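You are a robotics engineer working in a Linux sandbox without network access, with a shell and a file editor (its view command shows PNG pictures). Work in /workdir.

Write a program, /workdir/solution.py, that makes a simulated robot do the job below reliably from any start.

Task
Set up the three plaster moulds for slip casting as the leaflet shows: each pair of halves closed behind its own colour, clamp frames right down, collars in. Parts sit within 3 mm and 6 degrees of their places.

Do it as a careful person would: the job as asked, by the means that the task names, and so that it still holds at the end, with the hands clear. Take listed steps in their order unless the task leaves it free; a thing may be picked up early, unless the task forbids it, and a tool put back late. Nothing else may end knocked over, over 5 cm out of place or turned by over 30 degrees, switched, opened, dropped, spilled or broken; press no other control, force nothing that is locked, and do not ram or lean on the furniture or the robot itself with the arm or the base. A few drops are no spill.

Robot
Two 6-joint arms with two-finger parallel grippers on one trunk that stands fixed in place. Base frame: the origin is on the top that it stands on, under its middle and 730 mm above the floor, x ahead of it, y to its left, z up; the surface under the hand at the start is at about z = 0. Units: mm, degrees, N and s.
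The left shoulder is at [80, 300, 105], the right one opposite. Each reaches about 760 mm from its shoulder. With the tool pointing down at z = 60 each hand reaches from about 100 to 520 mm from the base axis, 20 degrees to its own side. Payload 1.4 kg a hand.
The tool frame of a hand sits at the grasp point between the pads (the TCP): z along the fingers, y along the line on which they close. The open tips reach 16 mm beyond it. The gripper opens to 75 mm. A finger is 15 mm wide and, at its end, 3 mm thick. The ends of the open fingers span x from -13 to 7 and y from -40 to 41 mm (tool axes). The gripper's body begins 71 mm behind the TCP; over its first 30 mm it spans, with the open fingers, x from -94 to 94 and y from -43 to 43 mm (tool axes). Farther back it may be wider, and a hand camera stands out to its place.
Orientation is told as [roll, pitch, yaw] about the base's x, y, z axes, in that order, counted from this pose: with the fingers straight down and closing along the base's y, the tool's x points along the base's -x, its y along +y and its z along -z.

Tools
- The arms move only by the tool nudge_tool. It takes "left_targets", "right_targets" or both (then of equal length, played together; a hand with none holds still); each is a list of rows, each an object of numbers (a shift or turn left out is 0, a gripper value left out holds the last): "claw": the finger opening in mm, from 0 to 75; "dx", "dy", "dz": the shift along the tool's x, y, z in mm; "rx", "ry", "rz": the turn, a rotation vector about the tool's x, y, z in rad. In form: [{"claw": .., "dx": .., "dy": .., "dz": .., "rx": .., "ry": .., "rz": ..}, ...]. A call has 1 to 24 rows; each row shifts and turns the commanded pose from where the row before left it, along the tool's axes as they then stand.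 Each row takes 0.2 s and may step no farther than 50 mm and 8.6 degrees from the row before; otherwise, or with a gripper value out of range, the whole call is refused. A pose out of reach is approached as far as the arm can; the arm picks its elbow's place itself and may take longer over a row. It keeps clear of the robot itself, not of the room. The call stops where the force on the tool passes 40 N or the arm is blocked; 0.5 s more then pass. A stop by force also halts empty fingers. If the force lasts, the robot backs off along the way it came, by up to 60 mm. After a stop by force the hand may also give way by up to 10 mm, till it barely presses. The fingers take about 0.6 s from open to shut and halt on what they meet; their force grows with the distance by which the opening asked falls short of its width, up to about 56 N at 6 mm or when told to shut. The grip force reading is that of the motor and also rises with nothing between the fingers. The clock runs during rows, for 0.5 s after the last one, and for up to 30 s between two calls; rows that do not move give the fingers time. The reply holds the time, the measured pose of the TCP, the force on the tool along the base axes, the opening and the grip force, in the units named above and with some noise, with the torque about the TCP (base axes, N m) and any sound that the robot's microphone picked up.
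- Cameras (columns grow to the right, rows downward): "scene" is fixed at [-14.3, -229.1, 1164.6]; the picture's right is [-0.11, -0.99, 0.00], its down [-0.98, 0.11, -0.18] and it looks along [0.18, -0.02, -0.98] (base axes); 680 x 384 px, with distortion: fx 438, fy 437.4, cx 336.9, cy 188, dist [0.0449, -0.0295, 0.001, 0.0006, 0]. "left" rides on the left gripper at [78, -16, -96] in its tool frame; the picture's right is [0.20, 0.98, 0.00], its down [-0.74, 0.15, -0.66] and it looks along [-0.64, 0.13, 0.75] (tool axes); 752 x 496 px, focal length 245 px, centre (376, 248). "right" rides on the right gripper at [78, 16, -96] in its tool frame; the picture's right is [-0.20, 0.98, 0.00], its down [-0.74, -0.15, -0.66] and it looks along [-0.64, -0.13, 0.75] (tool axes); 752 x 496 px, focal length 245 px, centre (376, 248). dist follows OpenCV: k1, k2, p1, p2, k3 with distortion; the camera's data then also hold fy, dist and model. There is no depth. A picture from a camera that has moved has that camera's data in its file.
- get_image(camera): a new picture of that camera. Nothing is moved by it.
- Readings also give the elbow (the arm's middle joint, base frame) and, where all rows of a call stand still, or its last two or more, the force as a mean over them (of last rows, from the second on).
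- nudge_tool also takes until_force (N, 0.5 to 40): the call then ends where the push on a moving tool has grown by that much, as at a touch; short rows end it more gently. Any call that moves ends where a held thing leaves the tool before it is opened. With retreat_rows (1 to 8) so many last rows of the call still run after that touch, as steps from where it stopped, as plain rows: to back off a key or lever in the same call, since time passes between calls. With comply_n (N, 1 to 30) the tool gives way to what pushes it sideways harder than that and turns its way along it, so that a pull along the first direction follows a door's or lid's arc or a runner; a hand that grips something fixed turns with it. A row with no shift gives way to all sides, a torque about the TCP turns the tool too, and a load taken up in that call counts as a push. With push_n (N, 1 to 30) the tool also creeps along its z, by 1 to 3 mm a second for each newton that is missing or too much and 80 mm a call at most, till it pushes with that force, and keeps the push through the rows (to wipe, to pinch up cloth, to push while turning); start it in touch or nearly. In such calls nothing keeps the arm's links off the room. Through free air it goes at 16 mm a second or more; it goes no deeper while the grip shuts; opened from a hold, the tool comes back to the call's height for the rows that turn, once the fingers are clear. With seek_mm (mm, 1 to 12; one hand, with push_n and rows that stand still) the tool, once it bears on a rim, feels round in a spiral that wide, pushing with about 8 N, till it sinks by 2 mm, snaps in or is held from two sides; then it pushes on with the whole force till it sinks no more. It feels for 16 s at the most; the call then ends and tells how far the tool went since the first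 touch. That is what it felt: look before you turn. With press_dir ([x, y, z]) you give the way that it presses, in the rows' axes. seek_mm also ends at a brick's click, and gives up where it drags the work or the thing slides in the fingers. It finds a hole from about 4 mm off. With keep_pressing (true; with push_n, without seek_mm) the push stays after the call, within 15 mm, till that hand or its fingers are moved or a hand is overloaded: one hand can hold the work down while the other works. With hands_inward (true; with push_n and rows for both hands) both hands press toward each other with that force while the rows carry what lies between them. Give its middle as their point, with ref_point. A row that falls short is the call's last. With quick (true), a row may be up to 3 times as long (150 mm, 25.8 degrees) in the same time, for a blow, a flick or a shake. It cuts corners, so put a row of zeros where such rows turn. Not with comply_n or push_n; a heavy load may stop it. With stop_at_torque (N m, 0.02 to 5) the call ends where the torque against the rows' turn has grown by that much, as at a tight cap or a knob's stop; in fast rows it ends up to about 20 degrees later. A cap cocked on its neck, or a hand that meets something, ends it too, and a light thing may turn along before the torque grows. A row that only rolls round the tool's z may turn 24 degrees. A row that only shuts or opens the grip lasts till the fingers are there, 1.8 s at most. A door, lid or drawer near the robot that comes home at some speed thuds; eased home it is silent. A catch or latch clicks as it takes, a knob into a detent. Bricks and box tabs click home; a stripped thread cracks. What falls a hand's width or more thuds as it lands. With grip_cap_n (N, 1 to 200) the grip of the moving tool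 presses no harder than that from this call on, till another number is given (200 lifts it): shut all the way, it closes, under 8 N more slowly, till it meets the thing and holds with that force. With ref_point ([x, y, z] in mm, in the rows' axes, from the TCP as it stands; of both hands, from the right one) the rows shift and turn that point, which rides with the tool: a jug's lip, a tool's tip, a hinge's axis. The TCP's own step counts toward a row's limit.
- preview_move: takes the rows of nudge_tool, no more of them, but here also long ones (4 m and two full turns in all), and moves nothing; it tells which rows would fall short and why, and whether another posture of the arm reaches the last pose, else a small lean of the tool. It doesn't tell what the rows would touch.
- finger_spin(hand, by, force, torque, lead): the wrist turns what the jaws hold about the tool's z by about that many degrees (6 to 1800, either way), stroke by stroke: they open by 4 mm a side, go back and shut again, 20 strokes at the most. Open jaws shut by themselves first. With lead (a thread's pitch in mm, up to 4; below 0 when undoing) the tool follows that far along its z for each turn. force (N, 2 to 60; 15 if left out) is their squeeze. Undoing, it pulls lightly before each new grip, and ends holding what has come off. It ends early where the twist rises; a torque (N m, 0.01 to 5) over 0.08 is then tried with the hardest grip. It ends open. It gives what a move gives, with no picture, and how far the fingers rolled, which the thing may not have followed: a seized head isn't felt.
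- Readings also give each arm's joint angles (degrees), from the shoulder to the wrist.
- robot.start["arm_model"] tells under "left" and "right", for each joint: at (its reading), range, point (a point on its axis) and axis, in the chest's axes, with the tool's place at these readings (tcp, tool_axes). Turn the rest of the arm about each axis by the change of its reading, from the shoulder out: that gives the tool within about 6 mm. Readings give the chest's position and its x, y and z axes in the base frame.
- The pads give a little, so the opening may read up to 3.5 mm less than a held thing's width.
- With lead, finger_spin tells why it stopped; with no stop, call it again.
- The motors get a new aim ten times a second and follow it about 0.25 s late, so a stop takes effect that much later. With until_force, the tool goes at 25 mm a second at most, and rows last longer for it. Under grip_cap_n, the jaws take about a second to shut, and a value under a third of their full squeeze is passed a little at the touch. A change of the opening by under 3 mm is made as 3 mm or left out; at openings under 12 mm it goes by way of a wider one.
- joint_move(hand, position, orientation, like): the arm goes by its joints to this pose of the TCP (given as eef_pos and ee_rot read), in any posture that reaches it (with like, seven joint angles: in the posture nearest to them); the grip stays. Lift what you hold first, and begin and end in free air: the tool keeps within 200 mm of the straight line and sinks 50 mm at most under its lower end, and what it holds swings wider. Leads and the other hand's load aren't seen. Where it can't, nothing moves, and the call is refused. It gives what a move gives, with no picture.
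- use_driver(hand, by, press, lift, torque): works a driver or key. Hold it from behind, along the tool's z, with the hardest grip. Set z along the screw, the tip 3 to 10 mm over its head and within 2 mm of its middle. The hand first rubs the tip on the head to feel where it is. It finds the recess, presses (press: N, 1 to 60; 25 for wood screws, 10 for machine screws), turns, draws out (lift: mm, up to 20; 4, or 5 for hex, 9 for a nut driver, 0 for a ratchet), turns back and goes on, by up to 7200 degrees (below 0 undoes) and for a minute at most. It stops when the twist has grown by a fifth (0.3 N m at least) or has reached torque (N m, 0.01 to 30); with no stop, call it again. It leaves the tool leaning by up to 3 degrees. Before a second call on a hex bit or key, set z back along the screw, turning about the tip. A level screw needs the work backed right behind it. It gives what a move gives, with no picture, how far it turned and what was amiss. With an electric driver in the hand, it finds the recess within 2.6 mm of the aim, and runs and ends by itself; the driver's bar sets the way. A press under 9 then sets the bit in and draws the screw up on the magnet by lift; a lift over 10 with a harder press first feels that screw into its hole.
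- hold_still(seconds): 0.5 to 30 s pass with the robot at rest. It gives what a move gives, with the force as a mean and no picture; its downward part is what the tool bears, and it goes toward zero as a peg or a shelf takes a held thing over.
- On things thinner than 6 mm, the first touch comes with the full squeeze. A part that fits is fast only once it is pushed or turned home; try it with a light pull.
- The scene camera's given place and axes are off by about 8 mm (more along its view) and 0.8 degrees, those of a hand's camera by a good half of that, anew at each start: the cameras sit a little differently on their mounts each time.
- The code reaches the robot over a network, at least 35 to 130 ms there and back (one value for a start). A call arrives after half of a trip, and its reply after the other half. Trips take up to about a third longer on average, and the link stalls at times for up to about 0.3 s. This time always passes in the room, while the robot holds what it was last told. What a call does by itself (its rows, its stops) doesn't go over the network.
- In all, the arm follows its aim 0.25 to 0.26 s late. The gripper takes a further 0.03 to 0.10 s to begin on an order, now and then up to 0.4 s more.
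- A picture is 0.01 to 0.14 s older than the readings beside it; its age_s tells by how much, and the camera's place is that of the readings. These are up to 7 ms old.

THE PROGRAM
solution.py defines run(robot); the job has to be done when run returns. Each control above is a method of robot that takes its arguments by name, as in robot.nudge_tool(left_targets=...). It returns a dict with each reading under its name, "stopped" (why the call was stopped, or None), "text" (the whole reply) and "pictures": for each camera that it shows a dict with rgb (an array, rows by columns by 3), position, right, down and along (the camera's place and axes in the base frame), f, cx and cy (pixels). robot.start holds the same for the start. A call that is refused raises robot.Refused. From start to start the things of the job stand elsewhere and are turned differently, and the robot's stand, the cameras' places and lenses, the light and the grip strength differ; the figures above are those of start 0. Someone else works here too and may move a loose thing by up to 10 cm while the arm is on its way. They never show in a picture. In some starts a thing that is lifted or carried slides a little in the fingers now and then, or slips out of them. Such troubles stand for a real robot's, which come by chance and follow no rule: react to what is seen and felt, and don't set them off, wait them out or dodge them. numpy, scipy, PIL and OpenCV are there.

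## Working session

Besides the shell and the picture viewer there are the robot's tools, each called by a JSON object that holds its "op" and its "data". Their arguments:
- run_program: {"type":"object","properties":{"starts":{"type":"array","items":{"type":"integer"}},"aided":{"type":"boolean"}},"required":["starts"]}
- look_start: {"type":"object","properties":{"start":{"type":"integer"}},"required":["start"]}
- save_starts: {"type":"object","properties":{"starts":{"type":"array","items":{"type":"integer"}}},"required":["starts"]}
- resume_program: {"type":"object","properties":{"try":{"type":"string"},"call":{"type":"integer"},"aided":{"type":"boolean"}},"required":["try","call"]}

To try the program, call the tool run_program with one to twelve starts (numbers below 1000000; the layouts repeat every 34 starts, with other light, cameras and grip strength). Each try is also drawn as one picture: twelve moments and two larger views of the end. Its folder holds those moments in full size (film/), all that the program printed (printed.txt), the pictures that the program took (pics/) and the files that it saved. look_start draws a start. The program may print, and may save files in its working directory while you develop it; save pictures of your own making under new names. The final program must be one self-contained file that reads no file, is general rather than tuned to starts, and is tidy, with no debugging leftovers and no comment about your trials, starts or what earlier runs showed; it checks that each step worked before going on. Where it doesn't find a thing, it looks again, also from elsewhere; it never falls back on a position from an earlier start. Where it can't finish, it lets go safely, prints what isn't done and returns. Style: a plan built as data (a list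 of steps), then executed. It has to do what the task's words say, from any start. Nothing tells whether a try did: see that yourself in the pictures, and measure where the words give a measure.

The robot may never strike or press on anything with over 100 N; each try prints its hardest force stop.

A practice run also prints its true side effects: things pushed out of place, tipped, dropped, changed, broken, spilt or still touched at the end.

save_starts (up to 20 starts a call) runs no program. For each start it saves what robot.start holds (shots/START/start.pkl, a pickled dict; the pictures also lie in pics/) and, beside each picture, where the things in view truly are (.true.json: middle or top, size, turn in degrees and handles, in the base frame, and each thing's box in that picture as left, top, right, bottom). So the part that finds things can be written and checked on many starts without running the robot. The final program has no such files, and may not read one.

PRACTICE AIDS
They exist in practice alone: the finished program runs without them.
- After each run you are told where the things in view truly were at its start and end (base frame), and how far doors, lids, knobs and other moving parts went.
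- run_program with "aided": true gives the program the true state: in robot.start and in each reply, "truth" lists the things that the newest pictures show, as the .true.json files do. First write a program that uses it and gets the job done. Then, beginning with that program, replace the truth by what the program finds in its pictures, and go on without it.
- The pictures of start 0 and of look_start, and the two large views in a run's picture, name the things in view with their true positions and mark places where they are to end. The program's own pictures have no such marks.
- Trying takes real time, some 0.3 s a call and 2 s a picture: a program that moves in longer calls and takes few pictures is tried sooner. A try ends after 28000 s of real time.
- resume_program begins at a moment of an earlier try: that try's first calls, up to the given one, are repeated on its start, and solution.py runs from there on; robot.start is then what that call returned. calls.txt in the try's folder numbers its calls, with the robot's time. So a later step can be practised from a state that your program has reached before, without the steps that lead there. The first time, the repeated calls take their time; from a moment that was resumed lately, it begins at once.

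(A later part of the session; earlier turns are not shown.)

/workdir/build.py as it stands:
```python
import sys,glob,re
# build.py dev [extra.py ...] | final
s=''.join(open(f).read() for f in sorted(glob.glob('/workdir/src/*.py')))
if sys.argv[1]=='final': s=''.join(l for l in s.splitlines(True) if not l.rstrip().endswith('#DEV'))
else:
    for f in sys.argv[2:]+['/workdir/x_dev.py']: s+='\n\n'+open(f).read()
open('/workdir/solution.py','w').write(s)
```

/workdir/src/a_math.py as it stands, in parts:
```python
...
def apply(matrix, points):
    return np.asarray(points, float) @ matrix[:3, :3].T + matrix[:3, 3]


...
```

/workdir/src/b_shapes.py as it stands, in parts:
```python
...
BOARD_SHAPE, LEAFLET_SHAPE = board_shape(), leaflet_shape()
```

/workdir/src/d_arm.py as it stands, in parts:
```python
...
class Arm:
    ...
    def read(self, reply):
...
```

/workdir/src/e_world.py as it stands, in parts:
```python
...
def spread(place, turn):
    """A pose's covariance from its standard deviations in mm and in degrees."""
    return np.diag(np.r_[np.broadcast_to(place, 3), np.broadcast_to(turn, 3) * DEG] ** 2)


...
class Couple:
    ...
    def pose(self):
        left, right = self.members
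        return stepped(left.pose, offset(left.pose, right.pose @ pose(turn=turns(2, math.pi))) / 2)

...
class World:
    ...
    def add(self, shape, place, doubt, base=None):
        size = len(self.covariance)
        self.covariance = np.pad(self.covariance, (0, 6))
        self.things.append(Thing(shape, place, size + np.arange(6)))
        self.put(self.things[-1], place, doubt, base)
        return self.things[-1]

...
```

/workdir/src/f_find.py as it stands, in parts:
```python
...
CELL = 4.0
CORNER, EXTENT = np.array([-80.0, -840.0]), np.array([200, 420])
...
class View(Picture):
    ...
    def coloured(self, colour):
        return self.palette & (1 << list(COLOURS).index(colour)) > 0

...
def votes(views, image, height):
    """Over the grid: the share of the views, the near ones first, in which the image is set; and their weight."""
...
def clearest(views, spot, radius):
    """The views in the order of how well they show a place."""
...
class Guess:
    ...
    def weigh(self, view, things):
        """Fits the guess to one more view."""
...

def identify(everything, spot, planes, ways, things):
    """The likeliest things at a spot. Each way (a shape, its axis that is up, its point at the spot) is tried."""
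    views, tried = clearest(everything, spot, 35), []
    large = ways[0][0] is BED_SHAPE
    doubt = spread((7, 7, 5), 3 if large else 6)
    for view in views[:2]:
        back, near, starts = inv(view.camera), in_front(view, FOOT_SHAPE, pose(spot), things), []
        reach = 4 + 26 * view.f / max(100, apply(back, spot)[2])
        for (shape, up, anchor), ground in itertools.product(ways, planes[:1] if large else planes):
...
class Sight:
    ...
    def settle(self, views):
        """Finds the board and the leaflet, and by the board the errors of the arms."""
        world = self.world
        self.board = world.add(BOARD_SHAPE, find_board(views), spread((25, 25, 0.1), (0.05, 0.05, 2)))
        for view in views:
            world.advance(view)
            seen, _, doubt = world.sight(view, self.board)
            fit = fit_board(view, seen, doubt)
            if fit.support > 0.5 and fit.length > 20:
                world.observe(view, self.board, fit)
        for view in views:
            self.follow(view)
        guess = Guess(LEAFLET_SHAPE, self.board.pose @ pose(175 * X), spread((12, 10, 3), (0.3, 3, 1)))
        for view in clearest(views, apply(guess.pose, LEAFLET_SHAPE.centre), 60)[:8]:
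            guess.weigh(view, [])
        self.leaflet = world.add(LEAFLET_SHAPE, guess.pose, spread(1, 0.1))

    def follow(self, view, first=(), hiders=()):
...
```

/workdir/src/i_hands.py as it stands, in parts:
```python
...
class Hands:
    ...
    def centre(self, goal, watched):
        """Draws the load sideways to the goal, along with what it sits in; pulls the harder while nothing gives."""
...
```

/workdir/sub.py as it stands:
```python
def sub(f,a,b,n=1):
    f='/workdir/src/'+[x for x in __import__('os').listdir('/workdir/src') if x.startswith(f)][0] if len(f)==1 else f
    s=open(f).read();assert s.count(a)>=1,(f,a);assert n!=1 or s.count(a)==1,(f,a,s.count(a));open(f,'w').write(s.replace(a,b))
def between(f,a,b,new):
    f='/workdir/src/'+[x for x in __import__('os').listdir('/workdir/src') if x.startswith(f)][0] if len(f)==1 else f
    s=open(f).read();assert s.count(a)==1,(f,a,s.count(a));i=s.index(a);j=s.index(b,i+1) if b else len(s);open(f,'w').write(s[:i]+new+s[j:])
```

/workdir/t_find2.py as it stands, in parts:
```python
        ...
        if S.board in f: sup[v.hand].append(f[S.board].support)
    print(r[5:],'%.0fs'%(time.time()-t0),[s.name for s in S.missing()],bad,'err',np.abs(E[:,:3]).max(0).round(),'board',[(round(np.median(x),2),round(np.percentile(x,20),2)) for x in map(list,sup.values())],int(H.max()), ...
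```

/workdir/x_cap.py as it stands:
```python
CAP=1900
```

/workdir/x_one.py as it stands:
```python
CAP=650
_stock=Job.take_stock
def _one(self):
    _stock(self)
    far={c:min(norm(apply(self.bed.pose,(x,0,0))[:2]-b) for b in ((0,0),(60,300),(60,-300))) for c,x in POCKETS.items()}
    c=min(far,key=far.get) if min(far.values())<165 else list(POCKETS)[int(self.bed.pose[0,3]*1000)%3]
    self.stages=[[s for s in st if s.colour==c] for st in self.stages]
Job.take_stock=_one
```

View /workdir/v/a.png

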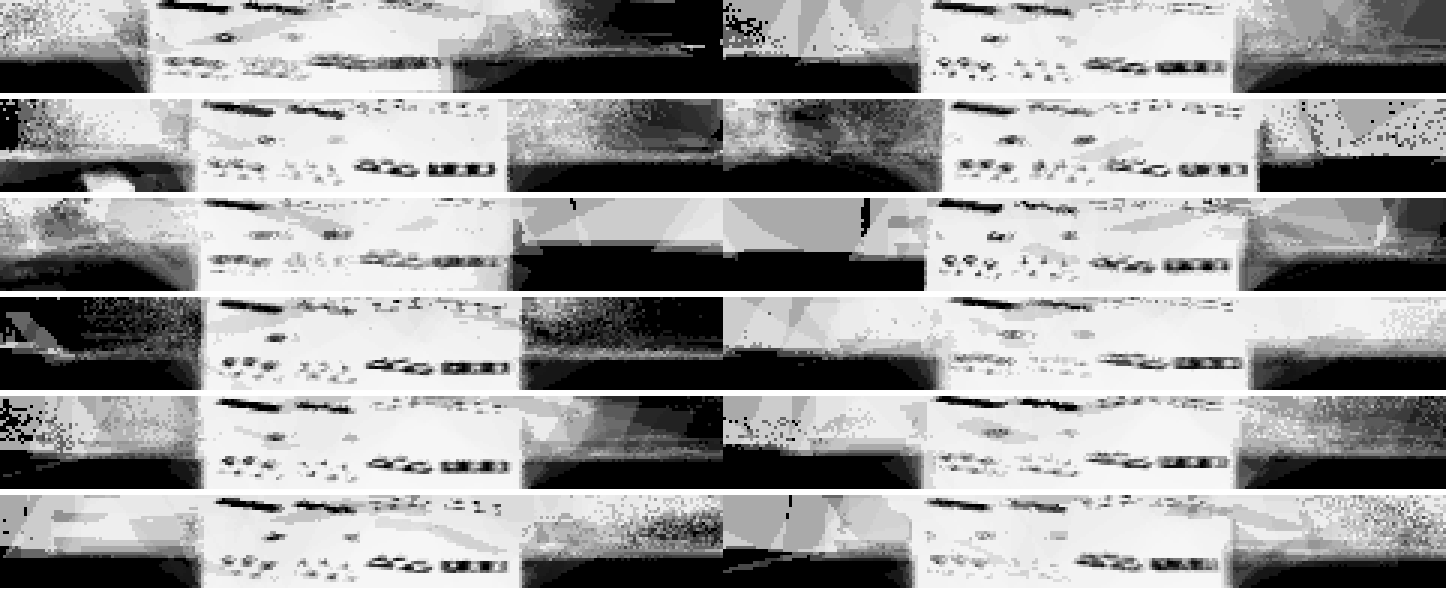

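```bash
cd /workdir && export OMP_NUM_THREADS=1 OPENBLAS_NUM_THREADS=1 && cat > /tmp/e4.py <<'E'
exec(open('/workdir/sub.py').read())
sub('f','''        guess = Guess(LEAFLET_SHAPE, self.board.pose @ pose(175 * X), spread((12, 10, 3), (0.3, 3, 1)))
        for view in clearest(views, apply(guess.pose, LEAFLET_SHAPE.centre), 60)[:8]:
            guess.weigh(view, [])
        self.leaflet = world.add(LEAFLET_SHAPE, guess.pose, spread(1, 0.1))
''','''        self.leaflet = world.add(LEAFLET_SHAPE, find_leaflet(views, self.board.pose), spread(1, 0.1))
''')
sub('f','''def identify(everything''','''def find_leaflet(views, board):
    """The pose of the leaflet, which leans somewhere along the board's far edge."""
    ys = np.arange(-400, 401, CELL)
    cells = (apply(board, 215 * X + np.outer(ys, Y))[:, :2] - CORNER) // CELL
    white = votes(views, lambda v: v.coloured("white"), 40)[0][tuple(cells.clip(0, EXTENT - 1).astype(int).T)]
    middle = ys[np.convolve(white, np.ones(int(np.ptp(LEAFLET_SHAPE.outline[:, 1]) / CELL)), "same").argmax()]
    guess = Guess(LEAFLET_SHAPE, board @ pose((175, middle, 0)), spread((12, 10, 3), (0.3, 3, 1)))
    for view in clearest(views, apply(guess.pose, LEAFLET_SHAPE.centre), 60)[:8]:
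        guess.weigh(view, [])
    return guess.pose


def identify(everything''')
E
python /tmp/e4.py; sed -i "s/int(H.max()),flush=True)/int(H.max()),'leaf',apply(inv(S.board.pose),S.leaflet.pose[:3,3]).round()[:2],flush=True)/" t_find2.py; A="020_start156 017_start112 020_start136 020_start137 020_start140 020_start141 020_start149 020_start150 020_start154 020_start158 020_start162 020_start163"; python t_find2.py 0 2 $A & python t_find2.py 1 2 $A; wait
```

```text
020_start156 40s []  err [8. 4. 1.] board [(np.float64(0.98), np.float64(0.95)), (np.float64(0.95), np.float64(0.94))] 160 leaf [196.  75.]
017_start112 44s []  err [6. 2. 1.] board [(np.float64(0.81), np.float64(0.73)), (np.float64(0.85), np.float64(0.8))] 160 leaf [180.  19.]
020_start136 47s []  err [7. 4. 3.] board [(np.float64(0.91), np.float64(0.89)), (np.float64(0.95), np.float64(0.91))] 115 leaf [194.  14.]
020_start137 47s []  err [5. 2. 2.] board [(np.float64(0.79), np.float64(0.76)), (np.float64(0.87), np.float64(0.7))] 160 leaf [176.  -0.]
020_start140 34s []  err [7. 2. 8.] board [(np.float64(0.8), np.float64(0.78)), (np.float64(0.86), np.float64(0.77))] 160 leaf [177.   3.]
020_start141 39s ['foot']  ?foot(238,-160,20 up[ 0. -0.  1.]) err [13.  6.  1.] board [(np.float64(0.8), np.float64(0.74)), (np.float64(0.86), np.float64(0.74))] 160 leaf [177.   2.]
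020_start149 36s []  err [7. 4. 1.] board [(np.float64(0.88), np.float64(0.83)), (np.float64(0.88), np.float64(0.85))] 160 leaf [187.  11.]
020_start150 35s []  err [1. 3. 2.] board [(np.float64(0.72), np.float64(0.69)), (np.float64(0.77), np.float64(0.65))] 150 leaf [175. -23.]
020_start154 37s []  err [19.  4.  1.] board [(np.float64(0.97), np.float64(0.9)), (np.float64(0.87), np.float64(0.85))] 160 leaf [175.   5.]
020_start158 39s []  err [14.  6.  1.] board [(np.float64(0.94), np.float64(0.9)), (np.float64(0.94), np.float64(0.89))] 160 leaf [191. -15.]
020_start162 42s ['frame']  err [7. 5. 1.] board [(np.float64(0.94), np.float64(0.89)), (np.float64(0.92), np.float64(0.87))] 160 leaf [191.   3.]
020_start163 47s []  err [5. 4. 2.] board [(np.float64(0.8), np.float64(0.74)), (np.float64(0.79), np.float64(0.77))] 160 leaf [184.  19.]
```

```bash
cd /workdir && export OMP_NUM_THREADS=1 OPENBLAS_NUM_THREADS=1; grep -m2 "== SCENE" runs/020_start141/log.txt runs/020_start162/log.txt; (ONE=1 python fake.py 112 2>&1 | tail -3; grep "==" /tmp/f112/log.txt | cut -c1-200; grep centring /tmp/f112/log.txt) > o0.txt & timeout 570 python t_plan.py 1 2 > o1.txt; wait; cat o0.txt;  cut -c1-260 o1.txt
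```

```text
runs/020_start141/log.txt:== SCENE missing ['foot']
runs/020_start141/log.txt:== SCENE missing []
runs/020_start162/log.txt:== SCENE missing ['frame']
runs/020_start162/log.txt:== SCENE missing []
All three moulds are set up.
clock 282.0000000000001
== SCENE missing []
== DO foot of the blue mould right True 0.00 [ 343. -442.   12.] 0 56
== RESULT foot of the blue mould [1.1 0.5 0.3 -0.0 -0.2 -0.1] []
== risk right [ 224. -222.   58.] [-0. -0. -1.] 0
== DO left half of the blue mould right True 1.80 [ 224. -222.   44.] 0 56
== RESULT left half of the blue mould [-0.7 0.1 0.2 -0.1 0.2 -0.0] []
== DO right half of the blue mould left False 13.50 [563. 340.  15.] 110 56
== DO right half of the blue mould left False 8.70 [426. 477.  14.] 50 56
== DO right half of the blue mould right True 1.30 [257.  83.  44.] 10 56
== RESULT right half of the blue mould [2.3 0.3 0.2 -0.0 0.1 0.0] ['[-0.3 0.1 0.1 0.0 0.2 -0.3]']
== DO closed pair of the blue mould left True 1.20 [260. -54.  73.] 20 50
== RESULT closed pair of the blue mould [0.4 0.4 0.1 0.3 0.3 0.1] []
== DO frame of the blue mould right True 0.90 [ 448. -238.   18.] 10 58
== RESULT frame of the blue mould [-0.6 0.0 1.3 0.2 1.3 -0.4] ['[1.1 -0.1 -0.4 -0.1 -0.7 0.1]']
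== DO collar of the blue mould left True 1.20 [436. 382.  22.] 20 42
== RESULT collar of the blue mould [-0.1 0.1 -0.6 -0.0 -0.1 -0.0] ['[0.6 0.5 -0.3 0.0 -0.6 -0.4]', '[-1.4 -0.8 0.9 -0.7 0.0 -0.5]']
== SEEN foot of the blue mould [1.1 0.7 0.2 0.1 0.1 0.0] []
== SEEN closed pair of the blue mould [0.3 1.3 0.6 -0.2 0.2 -0.1] [0.68, 0.72]
== SEEN frame of the blue mould [-1.0 0.6 2.0 -0.3 1.5 -0.3] [0.83, 0.79]
== SEEN collar of the blue mould [0.2 0.0 -0.1 -0.0 0.2 0.0] [0.97, 0.95]
== END cpu 69.54
centring 0.00 [1.2 0.5 -1.1 1.1 -0.3 0.2]
centring 0.00 [-0.0 -0.3 -1.1 1.0 0.2 0.4]
centring 0.00 [0.3 0.2 0.5 -1.3 -0.8 -0.2]
1 41s l0:0 r0:0 l0:0 | l0:0 r0:0 l20:3 | l10:1 l10r0:5 r0*r10:8 | r10:0 r10:1 l0:2 | r10:0 r20:1 r20:2 | l10:0 l10:1 l20:1 |
3 68s l0:0 l0:0 l10:0 | l0:0 l10:0 l0:1 | r10:1 r110l40l10:13 r110l50l10:15 | l10:0 l10:1 l0:1 | r20:1 l20:1 r10l0:5 | l10:0 l10:0 l10:1 |
5 37s r0:0 l0:0 l45l0:10 | l0:0 l0:0 l10:0 | r0l10:5 r20r10:7 r10l10:7 | l0:0 r10:0 l10:1 | r10:1 r20:2 r0l10:5 | l10:0 l10:0 l20:1 |
8 28s r0:0 l20:3 l10:3 | r10:0 l0:1 r10:4 | l10:2 l10:5 r0r20:10 | l20:1 r20:1 l10:1 | r10:1 r20:1 r20:1 | l10:1 l20:1 l20:1 |
13 40s l0:0 l0:0 l10:3 | l10:0 l0:1 l10l10:5 | r10l10:6 r10l10:6 r0l0:10 | r20:1 r20:1 r20:3 | r20:1 r20:3 r30:3 | l10:1 l10:1 l10:1 |
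15 33s l0:0 l0:0 l10:1 | l0:0 l10:0 l10:3 | l10:0 r10:2 r0l0:5 | l10:0 l10:1 l10:3 | l10:0 l30:3 r0l0:6 | l10:0 l10:0 l20:3 |
18 39s l0:0 l0:0 l45*l0:9 | l0:0 l0:0 l0:1 | l20:3 r30:4 r0l10:5 | l0:0 l10:0 l10:0 | l10:0 l20:2 r30:3 | l10:0 l10:0 l10:0 |
20 18s l0:0 l0:0 l10:0 | l0:0 l10:0 r10:1 | l20*r10:9 r20*l20:11 FAIL:['right half of the blue mould'] [('blue half(523,218,38 up[0.21 0.98 0.04])', np.False_)]
23 55s r0:0 r0:0 l0:0 | l10:0 r10:0 l10:1 | r0:1 l60r10:10 r90l40:11 | l0:0 r10:1 l0:1 | r10:0 r10:1 r20:1 | l10:0 l10:0 l10:0 |
27 56s l0:0 l10:0 r30:2 | l0:0 l0:0 r10:0 | r20:2 r0l10:5 l130l50l10:19 | l10:0 l10:0 l10:1 | r10:0 r20:1 r0l10:5 | l10:0 l10:0 l10:0 |
```

```bash
cd /workdir && python build.py dev x_cap.py
```

```text
(no output)
```

{"op": "run_program", "data": {"starts": [170,188,190,196,172,173,176,177,178,179,180,181], "aided": true}}

```text
start 170: the program ran to its end; ended at 1043 s after 753 calls; force stops 0; side effects: none; picture: runs/021_start170/film.png
truly, at the start (base frame, mm): casting bed middle [108.0, -158.0, 17.0], turned 169.0 degrees; mould foot middle [104.0, -34.0, 17.0], turned 43.0 degrees; short mould half middle [285.0, -539.0, 32.0], turned -91.0 degrees; clamp frame middle [184.0, -578.0, 17.0], turned -91.0 degrees; pouring collar middle [385.0, -131.0, 22.0], turned 4.0 degrees; mould foot middle [170.0, -659.0, 18.0], turned 78.0 degrees; tall mould half middle [192.0, -464.0, 44.0], turned -72.0 degrees; tall mould half middle [260.0, 139.0, 44.0], turned 10.0 degrees; clamp frame middle [386.0, -492.0, 17.0], turned -91.0 degrees; pouring collar middle [394.0, 23.0, 22.0], turned -91.0 degrees; mould foot middle [178.0, 159.0, 19.0], turned 15.0 degrees; medium mould half middle [308.0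, -645.0, 38.0], turned 33.0 degrees; medium mould half middle [294.0, 43.0, 38.0], turned -91.0 degrees; clamp frame middle [384.0, -587.0, 17.0], turned -91.0 degrees; pouring collar middle [377.0, 111.0, 22.0], turned -68.0 degrees; mould parts board middle [290.0, -250.0, 5.0], turned -91.0 degrees
truly, at the end (base frame, mm): casting bed middle [108.0, -158.0, 17.0], turned 170.0 degrees; mould foot middle [209.0, -179.0, 36.0], turned -10.0 degrees; short mould half middle [193.0, -176.0, 64.0], turned 170.0 degrees; short mould half middle [219.0, -181.0, 66.0], turned -10.0 degrees; clamp frame middle [206.0, -179.0, 74.0], turned 80.0 degrees; pouring collar middle [-2.0, -142.0, 95.0], turned 41.0 degrees; mould foot middle [3.0, -142.0, 25.0], turned 80.0 degrees; tall mould half middle [116.0, -162.0, 73.0], turned -11.0 degrees; tall mould half middle [90.0, -158.0, 71.0], turned 169.0 degrees; clamp frame middle [-1.0, -142.0, 76.0], turned -10.0 degrees; pouring collar middle [99.0, -160.0, 112.0], turned -53.0 degrees; mould foot middle [106.0, -160.0, 31.0], turned -100.0 degrees; medium mould half middle [-12.0, -140.0, 60.0], turned 170.0 degrees; medium mould half middle [13.0, -144.0, 61.0], turned -11.0 degrees; clamp frame middle [102.0, -160.0, 93.0], turned -11.0 degrees; pouring collar middle [205.0, -178.0, 93.0], turned -48.0 degrees
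All three moulds are set up.

start 188: the program ran to its end; ended at 1374 s after 991 calls; force stops 0; side effects: none; picture: runs/021_start188/film.png
truly, at the start (base frame, mm): casting bed middle [296.0, 171.0, 18.0], turned -180.0 degrees; mould foot middle [157.0, 337.0, 16.0], turned 72.0 degrees; short mould half middle [228.0, 426.0, 32.0], turned 95.0 degrees; short mould half middle [164.0, -154.0, 28.0], turned 44.0 degrees; clamp frame middle [255.0, -130.0, 17.0], turned -90.0 degrees; pouring collar middle [455.0, 400.0, 22.0], turned -90.0 degrees; mould foot middle [251.0, -3.0, 21.0], turned 22.0 degrees; tall mould half middle [130.0, 24.0, 35.0], turned -16.0 degrees; tall mould half middle [315.0, 561.0, 44.0], turned -67.0 degrees; clamp frame middle [455.0, -40.0, 17.0], turned -90.0 degrees; pouring collar middle [453.0, 529.0, 22.0], turned -101.0 degrees; mould foot middle [224.0, 560.0, 21.0], turned 75.0 degrees; medium mould half middle [304.0, -255.0, 29.0], turned 1.0 degrees; medium mould half middle [351.0, 460.0, 38.0], turned -87.0 degrees; clamp frame middle [464.0, -118.0, 17.0], turned 167.0 degrees; pouring collar middle [442.0, 593.0, 22.0], turned -74.0 degrees
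truly, at the end (base frame, mm): casting bed middle [297.0, 171.0, 18.0], turned -180.0 degrees; mould foot middle [191.0, 167.0, 31.0], turned 0.0 degrees; short mould half middle [415.0, 167.0, 61.0], turned 0.0 degrees; short mould half middle [389.0, 167.0, 61.0], turned -179.0 degrees; clamp frame middle [402.0, 167.0, 70.0], turned -179.0 degrees; pouring collar middle [191.0, 168.0, 101.0], turned 90.0 degrees; mould foot middle [297.0, 168.0, 31.0], turned -89.0 degrees; tall mould half middle [285.0, 167.0, 73.0], turned -178.0 degrees; tall mould half middle [310.0, 168.0, 73.0], turned 2.0 degrees; clamp frame middle [298.0, 168.0, 94.0], turned -88.0 degrees; pouring collar middle [402.0, 168.0, 89.0], turned 50.0 degrees; mould foot middle [402.0, 168.0, 32.0], turned -180.0 degrees; medium mould half middle [179.0, 168.0, 67.0], turned 180.0 degrees; medium mould half middle [204.0, 167.0, 67.0], turned 0.0 degrees; clamp frame middle [192.0, 167.0, 82.0], turned -90.0 degrees; pouring collar middle [297.0, 168.0, 113.0], turned 157.0 degrees
All three moulds are set up.

start 190: the program ran to its end; ended at 1556 s after 944 calls; force stops 0; side effects: none; picture: runs/021_start190/film.png
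truly, at the start (base frame, mm): casting bed middle [245.0, 6.0, 18.0], turned -164.0 degrees; mould foot middle [267.0, 206.0, 21.0], turned -55.0 degrees; short mould half middle [72.0, 153.0, 23.0], turned -147.0 degrees; short mould half middle [323.0, -269.0, 32.0], turned -56.0 degrees; clamp frame middle [228.0, -348.0, 17.0], turned -91.0 degrees; pouring collar middle [441.0, 177.0, 22.0], turned -91.0 degrees; mould foot middle [143.0, -235.0, 17.0], turned -100.0 degrees; tall mould half middle [405.0, -476.0, 15.0], turned 145.0 degrees; tall mould half middle [316.0, 350.0, 44.0], turned 109.0 degrees; clamp frame middle [431.0, -263.0, 17.0], turned -91.0 degrees; pouring collar middle [443.0, 252.0, 22.0], turned -91.0 degrees; mould foot middle [166.0, 316.0, 18.0], turned 150.0 degrees; medium mould half middle [282.0, -449.0, 34.0], turned 159.0 degrees; medium mould half middle [349.0, 260.0, 38.0], turned -33.0 degrees; clamp frame middle [424.0, -337.0, 17.0], turned -93.0 degrees; pouring collar middle [435.0, 375.0, 22.0], turned 10.0 degrees
truly, at the end (base frame, mm): casting bed middle [245.0, 6.0, 18.0], turned -164.0 degrees; mould foot middle [246.0, 3.0, 31.0], turned 106.0 degrees; short mould half middle [335.0, 28.0, 61.0], turned -165.0 degrees; short mould half middle [359.0, 34.0, 61.0], turned 15.0 degrees; clamp frame middle [145.0, -27.0, 82.0], turned -165.0 degrees; pouring collar middle [145.0, -27.0, 101.0], turned -137.0 degrees; mould foot middle [347.0, 31.0, 32.0], turned -165.0 degrees; tall mould half middle [234.0, -1.0, 73.0], turned -164.0 degrees; tall mould half middle [258.0, 6.0, 73.0], turned 15.0 degrees; clamp frame middle [347.0, 30.0, 70.0], turned -76.0 degrees; pouring collar middle [246.0, 2.0,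 113.0], turned 102.0 degrees; mould foot middle [145.0, -26.0, 31.0], turned 106.0 degrees; medium mould half middle [132.0, -30.0, 67.0], turned -165.0 degrees; medium mould half middle [158.0, -23.0, 67.0], turned 15.0 degrees; clamp frame middle [247.0, 2.0, 94.0], turned -164.0 degrees; pouring collar middle [348.0, 30.0, 89.0], turned 174.0 degrees
All three moulds are set up.

start 196: the program ran to its end; ended at 1386 s after 975 calls; force stops 0; side effects: none; picture: runs/021_start196/film.png
truly, at the start (base frame, mm): casting bed middle [274.0, 83.0, 18.0], turned -155.0 degrees; mould foot middle [253.0, 249.0, 21.0], turned -122.0 degrees; short mould half middle [339.0, 325.0, 32.0], turned 91.0 degrees; short mould half middle [161.0, -249.0, 28.0], turned -109.0 degrees; clamp frame middle [284.0, -249.0, 17.0], turned 102.0 degrees; pouring collar middle [435.0, 242.0, 22.0], turned -57.0 degrees; mould foot middle [156.0, -146.0, 17.0], turned -155.0 degrees; tall mould half middle [368.0, -140.0, 44.0], turned 178.0 degrees; tall mould half middle [376.0, 487.0, 44.0], turned 170.0 degrees; clamp frame middle [447.0, -147.0, 17.0], turned -89.0 degrees; pouring collar middle [438.0, 368.0, 22.0], turned -89.0 degrees; mould foot middle [204.0, 477.0, 21.0], turned 74.0 degrees; medium mould half middle [361.0, -245.0, 38.0], turned -52.0 degrees; medium mould half middle [338.0, 385.0, 38.0], turned -89.0 degrees; clamp frame middle [448.0, -242.0, 17.0], turned -89.0 degrees; pouring collar middle [437.0, 443.0, 22.0], turned -89.0 degrees
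truly, at the end (base frame, mm): casting bed middle [274.0, 83.0, 18.0], turned -155.0 degrees; mould foot middle [370.0, 125.0, 32.0], turned 115.0 degrees; short mould half middle [381.0, 131.0, 61.0], turned 26.0 degrees; short mould half middle [359.0, 120.0, 61.0], turned -154.0 degrees; clamp frame middle [274.0, 80.0, 94.0], turned -66.0 degrees; pouring collar middle [180.0, 36.0, 101.0], turned 141.0 degrees; mould foot middle [181.0, 36.0, 31.0], turned -155.0 degrees; tall mould half middle [263.0, 75.0, 73.0], turned -156.0 degrees; tall mould half middle [286.0, 85.0, 73.0], turned 24.0 degrees; clamp frame middle [370.0, 125.0, 70.0], turned 116.0 degrees; pouring collar middle [276.0, 80.0, 113.0], turned 133.0 degrees; mould foot middle [275.0, 81.0, 31.0], turned -65.0 degrees; medium mould half middle [169.0, 29.0, 67.0], turned -153.0 degrees; medium mould half middle [192.0, 41.0, 67.0], turned 27.0 degrees; clamp frame middle [180.0, 35.0, 82.0], turned 27.0 degrees; pouring collar middle [371.0, 125.0, 89.0], turned -165.0 degrees
All three moulds are set up.

start 172: the program ran to its end; ended at 1120 s after 790 calls; force stops 0; side effects: none; picture: runs/021_start172/film.png
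truly, at the start (base frame, mm): casting bed middle [243.0, 45.0, 18.0], turned 6.0 degrees; mould foot middle [260.0, 215.0, 21.0], turned 141.0 degrees; short mould half middle [166.0, 159.0, 29.0], turned -57.0 degrees; short mould half middle [266.0, -266.0, 32.0], turned 169.0 degrees; clamp frame middle [249.0, -345.0, 17.0], turned -90.0 degrees; pouring collar middle [469.0, 107.0, 22.0], turned 59.0 degrees; mould foot middle [187.0, -245.0, 21.0], turned -116.0 degrees; tall mould half middle [150.0, -375.0, 39.0], turned 67.0 degrees; tall mould half middle [334.0, 425.0, 14.0], turned -113.0 degrees; clamp frame middle [464.0, -271.0, 17.0], turned 105.0 degrees; pouring collar middle [450.0, 259.0, 22.0], turned -90.0 degrees; mould foot middle [197.0, 329.0, 21.0], turned 147.0 degrees; medium mould half middle [285.0, -447.0, 29.0], turned -127.0 degrees; medium mould half middle [552.0, 382.0, 15.0], turned -164.0 degrees; clamp frame middle [449.0, -351.0, 17.0], turned -90.0 degrees; pouring collar middle [446.0, 345.0, 22.0], turned -156.0 degrees
truly, at the end (base frame, mm): casting bed middle [243.0, 45.0, 18.0], turned 6.0 degrees; mould foot middle [243.0, 48.0, 31.0], turned 96.0 degrees; short mould half middle [151.0, 37.0, 61.0], turned 5.0 degrees; short mould half middle [125.0, 35.0, 61.0], turned -174.0 degrees; clamp frame middle [138.0, 36.0, 70.0], turned 96.0 degrees; pouring collar middle [347.0, 59.0, 101.0], turned 33.0 degrees; mould foot middle [347.0, 60.0, 32.0], turned 7.0 degrees; tall mould half middle [255.0, 49.0, 73.0], turned 7.0 degrees; tall mould half middle [230.0, 46.0, 73.0], turned -173.0 degrees; clamp frame middle [243.0, 48.0, 94.0], turned -83.0 degrees; pouring collar middle [138.0, 37.0, 89.0], turned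 -85.0 degrees; mould foot middle [138.0, 36.0, 31.0], turned -174.0 degrees; medium mould half middle [335.0, 59.0, 67.0], turned -177.0 degrees; medium mould half middle [361.0, 61.0, 67.0], turned 4.0 degrees; clamp frame middle [348.0, 59.0, 82.0], turned 4.0 degrees; pouring collar middle [243.0, 47.0, 113.0], turned 151.0 degrees
All three moulds are set up.

start 173: the program ran to its end; ended at 1124 s after 809 calls; force stops 0; side effects: none; picture: runs/021_start173/film.png
truly, at the start (base frame, mm): casting bed middle [230.0, 183.0, 18.0], turned -89.0 degrees; mould foot middle [181.0, 403.0, 21.0], turned -30.0 degrees; short mould half middle [325.0, 418.0, 32.0], turned 91.0 degrees; short mould half middle [126.0, -189.0, 15.0], turned 46.0 degrees; clamp frame middle [233.0, -147.0, 17.0], turned -89.0 degrees; pouring collar middle [430.0, 360.0, 22.0], turned 128.0 degrees; mould foot middle [204.0, -18.0, 21.0], turned -178.0 degrees; tall mould half middle [294.0, -264.0, 15.0], turned 158.0 degrees; tall mould half middle [330.0, 543.0, 44.0], turned 68.0 degrees; clamp frame middle [432.0, -54.0, 17.0], turned -89.0 degrees; pouring collar middle [424.0, 461.0, 22.0], turned -89.0 degrees; mould foot middle [222.0, 587.0, 20.0], turned -172.0 degrees; medium mould half middle [349.0, -187.0, 38.0], turned -151.0 degrees; medium mould half middle [324.0, 478.0, 38.0], turned -89.0 degrees; clamp frame middle [433.0, -149.0, 17.0], turned -89.0 degrees; pouring collar middle [423.0, 536.0, 22.0], turned -89.0 degrees
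truly, at the end (base frame, mm): casting bed middle [231.0, 183.0, 18.0], turned -89.0 degrees; mould foot middle [231.0, 289.0, 32.0], turned -89.0 degrees; short mould half middle [231.0, 302.0, 61.0], turned 91.0 degrees; short mould half middle [231.0, 276.0, 61.0], turned -90.0 degrees; clamp frame middle [235.0, 184.0, 94.0], turned 0.0 degrees; pouring collar middle [230.0, 289.0, 89.0], turned 27.0 degrees; mould foot middle [234.0, 184.0, 31.0], turned -179.0 degrees; tall mould half middle [234.0, 171.0, 73.0], turned -90.0 degrees; tall mould half middle [234.0, 197.0, 73.0], turned 90.0 degrees; clamp frame middle [236.0, 79.0, 82.0], turned 1.0 degrees; pouring collar middle [234.0, 183.0, 113.0], turned 138.0 degrees; mould foot middle [235.0, 79.0, 32.0], turned 91.0 degrees; medium mould half middle [236.0, 66.0, 67.0], turned -89.0 degrees; medium mould half middle [235.0, 91.0, 67.0], turned 91.0 degrees; clamp frame middle [230.0, 289.0, 70.0], turned -179.0 degrees; pouring collar middle [236.0, 79.0, 101.0], turned -160.0 degrees
All three moulds are set up.

start 176: the program ran to its end; ended at 1307 s after 998 calls; force stops 0; side effects: none; picture: runs/021_start176/film.png
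truly, at the start (base frame, mm): casting bed middle [276.0, -39.0, 18.0], turned -24.0 degrees; mould foot middle [54.0, 145.0, 12.0], turned -6.0 degrees; short mould half middle [355.0, 234.0, 32.0], turned 90.0 degrees; short mould half middle [210.0, -427.0, 15.0], turned 84.0 degrees; clamp frame middle [255.0, -330.0, 17.0], turned -90.0 degrees; pouring collar middle [468.0, 119.0, 22.0], turned -32.0 degrees; mould foot middle [219.0, -220.0, 21.0], turned -16.0 degrees; tall mould half middle [363.0, -449.0, 35.0], turned 57.0 degrees; tall mould half middle [355.0, 351.0, 44.0], turned -90.0 degrees; clamp frame middle [455.0, -240.0, 17.0], turned -90.0 degrees; pouring collar middle [455.0, 275.0, 22.0], turned -90.0 degrees; mould foot middle [253.0, 408.0, 19.0], turned 97.0 degrees; medium mould half middle [363.0, -297.0, 38.0], turned 77.0 degrees; medium mould half middle [355.0, 293.0, 38.0], turned -90.0 degrees; clamp frame middle [455.0, -335.0, 17.0], turned -90.0 degrees; pouring collar middle [466.0, 343.0, 22.0], turned 28.0 degrees
truly, at the end (base frame, mm): casting bed middle [276.0, -39.0, 18.0], turned -24.0 degrees; mould foot middle [180.0, 6.0, 31.0], turned 156.0 degrees; short mould half middle [169.0, 11.0, 61.0], turned 156.0 degrees; short mould half middle [192.0, 0.0, 61.0], turned -24.0 degrees; clamp frame middle [374.0, -79.0, 82.0], turned -25.0 degrees; pouring collar middle [278.0, -36.0, 113.0], turned -86.0 degrees; mould foot middle [277.0, -36.0, 31.0], turned -114.0 degrees; tall mould half middle [266.0, -31.0, 73.0], turned 156.0 degrees; tall mould half middle [289.0, -41.0, 73.0], turned -24.0 degrees; clamp frame middle [278.0, -36.0, 94.0], turned 66.0 degrees; pouring collar middle [375.0, -79.0, 101.0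], turned -27.0 degrees; mould foot middle [374.0, -78.0, 32.0], turned 66.0 degrees; medium mould half middle [362.0, -72.0, 67.0], turned 155.0 degrees; medium mould half middle [386.0, -84.0, 67.0], turned -25.0 degrees; clamp frame middle [180.0, 6.0, 70.0], turned -24.0 degrees; pouring collar middle [180.0, 6.0, 89.0], turned 21.0 degrees
All three moulds are set up.

start 177: the program ran to its end; ended at 1054 s after 786 calls; force stops 0; side effects: none; picture: runs/021_start177/film.png
truly, at the start (base frame, mm): casting bed middle [209.0, -5.0, 18.0], turned 50.0 degrees; mould foot middle [199.0, 211.0, 21.0], turned 11.0 degrees; short mould half middle [355.0, 234.0, 32.0], turned 90.0 degrees; short mould half middle [355.0, -289.0, 32.0], turned -90.0 degrees; clamp frame middle [255.0, -330.0, 17.0], turned -90.0 degrees; pouring collar middle [455.0, 200.0, 22.0], turned -90.0 degrees; mould foot middle [206.0, -228.0, 21.0], turned 62.0 degrees; tall mould half middle [354.0, -380.0, 44.0], turned -16.0 degrees; tall mould half middle [298.0, 370.0, 44.0], turned -8.0 degrees; clamp frame middle [455.0, -240.0, 17.0], turned -90.0 degrees; pouring collar middle [455.0, 275.0, 22.0], turned -90.0 degrees; mould foot middle [173.0, 380.0, 18.0], turned 47.0 degrees; medium mould half middle [226.0, -422.0, 34.0], turned 0.0 degrees; medium mould half middle [355.0, 293.0, 38.0], turned -90.0 degrees; clamp frame middle [455.0, -335.0, 17.0], turned -90.0 degrees; pouring collar middle [455.0, 350.0, 22.0], turned -90.0 degrees
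truly, at the end (base frame, mm): casting bed middle [209.0, -5.0, 18.0], turned 50.0 degrees; mould foot middle [275.0, 77.0, 32.0], turned 50.0 degrees; short mould half middle [148.0, -74.0, 61.0], turned 50.0 degrees; short mould half middle [131.0, -93.0, 61.0], turned -130.0 degrees; clamp frame middle [140.0, -84.0, 70.0], turned 50.0 degrees; pouring collar middle [276.0, 78.0, 101.0], turned -130.0 degrees; mould foot middle [207.0, -4.0, 31.0], turned 140.0 degrees; tall mould half middle [215.0, 6.0, 73.0], turned 49.0 degrees; tall mould half middle [198.0, -13.0, 73.0], turned -131.0 degrees; clamp frame middle [275.0, 77.0, 82.0], turned -40.0 degrees; pouring collar middle [139.0, -85.0, 89.0], turned -100.0 degrees; mould foot middle [140.0, -83.0, 31.0], turned 50.0 degrees; medium mould half middle [283.0, 87.0, 67.0], turned 50.0 degrees; medium mould half middle [266.0, 67.0, 67.0], turned -130.0 degrees; clamp frame middle [206.0, -3.0, 94.0], turned -40.0 degrees; pouring collar middle [207.0, -2.0, 113.0], turned -101.0 degrees
All three moulds are set up.

start 178: the program ran to its end; ended at 1172 s after 806 calls; force stops 0; side effects: none; picture: runs/021_start178/film.png
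truly, at the start (base frame, mm): casting bed middle [230.0, 2.0, 18.0], turned 171.0 degrees; mould foot middle [-9.0, 137.0, 12.0], turned 5.0 degrees; short mould half middle [227.0, 255.0, 32.0], turned 153.0 degrees; short mould half middle [212.0, -367.0, 29.0], turned -129.0 degrees; clamp frame middle [205.0, -280.0, 17.0], turned -90.0 degrees; pouring collar middle [419.0, 153.0, 22.0], turned -34.0 degrees; mould foot middle [205.0, -138.0, 21.0], turned 117.0 degrees; tall mould half middle [305.0, -176.0, 44.0], turned 90.0 degrees; tall mould half middle [305.0, 401.0, 44.0], turned -90.0 degrees; clamp frame middle [405.0, -190.0, 17.0], turned -90.0 degrees; pouring collar middle [420.0, 327.0, 22.0], turned 170.0 degrees; medium mould half middle [305.0, -256.0, 38.0], turned -134.0 degrees; medium mould half middle [305.0, 343.0, 38.0], turned -90.0 degrees; clamp frame middle [427.0, -289.0, 17.0], turned -143.0 degrees; pouring collar middle [405.0, 400.0, 22.0], turned -90.0 degrees; mould parts board middle [305.0, 50.0, 5.0], turned -90.0 degrees
truly, at the end (base frame, mm): casting bed middle [231.0, 2.0, 18.0], turned 171.0 degrees; mould foot middle [334.0, -18.0, 32.0], turned 171.0 degrees; short mould half middle [322.0, -16.0, 61.0], turned 170.0 degrees; short mould half middle [347.0, -20.0, 61.0], turned -10.0 degrees; clamp frame middle [334.0, -19.0, 70.0], turned -100.0 degrees; pouring collar middle [333.0, -19.0, 89.0], turned -116.0 degrees; mould foot middle [231.0, -2.0, 31.0], turned 171.0 degrees; tall mould half middle [243.0, -4.0, 73.0], turned -9.0 degrees; tall mould half middle [218.0, 0.0, 73.0], turned 171.0 degrees; clamp frame middle [126.0, 15.0, 82.0], turned -9.0 degrees; pouring collar middle [230.0, -3.0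, 113.0], turned 178.0 degrees; mould foot middle [127.0, 15.0, 31.0], turned 171.0 degrees; medium mould half middle [114.0, 17.0, 67.0], turned 171.0 degrees; medium mould half middle [139.0, 13.0, 67.0], turned -9.0 degrees; clamp frame middle [231.0, -2.0, 94.0], turned -9.0 degrees; pouring collar middle [125.0, 15.0, 101.0], turned -99.0 degrees
All three moulds are set up.

start 179: the program ran to its end; ended at 967 s after 719 calls; force stops 0; side effects: none; picture: runs/021_start179/film.png
truly, at the start (base frame, mm): casting bed middle [282.0, 10.0, 18.0], turned -5.0 degrees; mould foot middle [166.0, 201.0, 16.0], turned 92.0 degrees; short mould half middle [355.0, 284.0, 32.0], turned 90.0 degrees; short mould half middle [355.0, -259.0, 32.0], turned -2.0 degrees; clamp frame middle [255.0, -280.0, 17.0], turned -90.0 degrees; pouring collar middle [471.0, 262.0, 22.0], turned 147.0 degrees; mould foot middle [176.0, -174.0, 18.0], turned 140.0 degrees; tall mould half middle [154.0, -385.0, 35.0], turned -161.0 degrees; tall mould half middle [372.0, 432.0, 44.0], turned 6.0 degrees; clamp frame middle [455.0, -190.0, 17.0], turned -90.0 degrees; pouring collar middle [450.0, 388.0, 22.0], turned 96.0 degrees; mould foot middle [197.0, 392.0, 21.0], turned -1.0 degrees; medium mould half middle [396.0, -370.0, 34.0], turned 49.0 degrees; medium mould half middle [355.0, 343.0, 38.0], turned -90.0 degrees; clamp frame middle [455.0, -285.0, 17.0], turned -90.0 degrees; pouring collar middle [458.0, 461.0, 13.0], turned -166.0 degrees
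truly, at the end (base frame, mm): casting bed middle [282.0, 10.0, 18.0], turned -5.0 degrees; mould foot middle [178.0, 22.0, 31.0], turned -95.0 degrees; short mould half middle [165.0, 23.0, 61.0], turned 175.0 degrees; short mould half middle [190.0, 21.0, 61.0], turned -5.0 degrees; clamp frame middle [177.0, 23.0, 70.0], turned 85.0 degrees; pouring collar middle [389.0, 4.0, 101.0], turned 71.0 degrees; mould foot middle [387.0, 4.0, 32.0], turned -95.0 degrees; tall mould half middle [296.0, 13.0, 73.0], turned -6.0 degrees; tall mould half middle [270.0, 15.0, 73.0], turned 175.0 degrees; clamp frame middle [388.0, 5.0, 82.0], turned -5.0 degrees; pouring collar middle [177.0, 23.0, 89.0], turned 79.0 degrees; mould foot middle [282.0, 14.0, 31.0], turned -95.0 degrees; medium mould half middle [400.0, 3.0, 67.0], turned -4.0 degrees; medium mould half middle [375.0, 6.0, 67.0], turned 175.0 degrees; clamp frame middle [283.0, 14.0, 94.0], turned -5.0 degrees; pouring collar middle [284.0, 14.0, 113.0], turned 68.0 degrees
All three moulds are set up.

start 180: the program ran to its end; ended at 1902 s after 1082 calls; force stops 0; side effects: none; picture: runs/021_start180/film.png
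truly, at the start (base frame, mm): casting bed middle [265.0, -51.0, 18.0], turned -161.0 degrees; mould foot middle [315.0, 235.0, 21.0], turned 89.0 degrees; short mould half middle [165.0, 151.0, 28.0], turned -130.0 degrees; short mould half middle [170.0, -376.0, 29.0], turned -126.0 degrees; clamp frame middle [255.0, -330.0, 17.0], turned -90.0 degrees; pouring collar middle [446.0, 157.0, 22.0], turned -60.0 degrees; mould foot middle [349.0, -443.0, 12.0], turned -66.0 degrees; tall mould half middle [230.0, -222.0, 44.0], turned -97.0 degrees; tall mould half middle [568.0, 343.0, 15.0], turned -157.0 degrees; clamp frame middle [455.0, -240.0, 17.0], turned -90.0 degrees; pouring collar middle [455.0, 275.0, 22.0], turned -90.0 degrees; mould foot middle [257.0, 388.0, 21.0], turned -130.0 degrees; medium mould half middle [372.0, -240.0, 38.0], turned 133.0 degrees; medium mould half middle [309.0, 302.0, 38.0], turned -89.0 degrees; clamp frame middle [455.0, -335.0, 17.0], turned -90.0 degrees; pouring collar middle [440.0, 384.0, 22.0], turned 147.0 degrees
truly, at the end (base frame, mm): casting bed middle [265.0, -51.0, 18.0], turned -161.0 degrees; mould foot middle [365.0, -20.0, 32.0], turned 109.0 degrees; short mould half middle [377.0, -16.0, 61.0], turned 22.0 degrees; short mould half middle [353.0, -25.0, 61.0], turned -158.0 degrees; clamp frame middle [255.0, -330.0, 17.0], turned -90.0 degrees; pouring collar middle [446.0, 157.0, 22.0], turned -60.0 degrees; mould foot middle [266.0, -54.0, 31.0], turned -71.0 degrees; tall mould half middle [278.0, -50.0, 73.0], turned 20.0 degrees; tall mould half middle [254.0, -58.0, 73.0], turned -160.0 degrees; clamp frame middle [266.0, -54.0, 94.0], turned -70.0 degrees; pouring collar middle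 [455.0, 275.0, 22.0], turned -90.0 degrees; mould foot middle [167.0, -88.0, 31.0], turned -161.0 degrees; medium mould half middle [154.0, -92.0, 67.0], turned -161.0 degrees; medium mould half middle [178.0, -84.0, 67.0], turned 19.0 degrees; clamp frame middle [365.0, -20.0, 70.0], turned 112.0 degrees; pouring collar middle [440.0, 384.0, 22.0], turned 147.0 degrees
CRASH

start 181: the program ran to its end; ended at 1113 s after 817 calls; force stops 0; side effects: none; picture: runs/021_start181/film.png
truly, at the start (base frame, mm): casting bed middle [286.0, -53.0, 18.0], turned 87.0 degrees; mould foot middle [163.0, 75.0, 17.0], turned 170.0 degrees; short mould half middle [82.0, 126.0, 23.0], turned 23.0 degrees; short mould half middle [366.0, -299.0, 32.0], turned 15.0 degrees; clamp frame middle [253.0, -326.0, 17.0], turned -90.0 degrees; pouring collar middle [451.0, 205.0, 22.0], turned -90.0 degrees; mould foot middle [169.0, -252.0, 17.0], turned 157.0 degrees; tall mould half middle [219.0, -453.0, 15.0], turned 78.0 degrees; tall mould half middle [350.0, 356.0, 44.0], turned -90.0 degrees; clamp frame middle [453.0, -235.0, 17.0], turned -90.0 degrees; pouring collar middle [450.0, 280.0, 22.0], turned -90.0 degrees; mould foot middle [177.0, 356.0, 19.0], turned 101.0 degrees; medium mould half middle [322.0, -435.0, 15.0], turned 95.0 degrees; medium mould half middle [350.0, 298.0, 38.0], turned -90.0 degrees; clamp frame middle [453.0, -330.0, 17.0], turned -90.0 degrees; pouring collar middle [442.0, 370.0, 22.0], turned 33.0 degrees
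truly, at the end (base frame, mm): casting bed middle [286.0, -53.0, 18.0], turned 87.0 degrees; mould foot middle [278.0, -158.0, 32.0], turned -93.0 degrees; short mould half middle [278.0, -145.0, 61.0], turned 88.0 degrees; short mould half middle [277.0, -170.0, 61.0], turned -93.0 degrees; clamp frame middle [288.0, 52.0, 82.0], turned 87.0 degrees; pouring collar middle [289.0, 52.0, 101.0], turned -135.0 degrees; mould foot middle [288.0, 53.0, 32.0], turned -2.0 degrees; tall mould half middle [284.0, -40.0, 73.0], turned 88.0 degrees; tall mould half middle [282.0, -66.0, 73.0], turned -93.0 degrees; clamp frame middle [278.0, -157.0, 70.0], turned -92.0 degrees; pouring collar middle [284.0, -52.0, 113.0], turned -62.0 degrees; mould foot middle [283.0, -53.0, 31.0], turned -93.0 degrees; medium mould half middle [288.0, 65.0, 67.0], turned 87.0 degrees; medium mould half middle [287.0, 40.0, 67.0], turned -93.0 degrees; clamp frame middle [283.0, -53.0, 94.0], turned -3.0 degrees; pouring collar middle [279.0, -158.0, 89.0], turned 81.0 degrees
All three moulds are set up.
```

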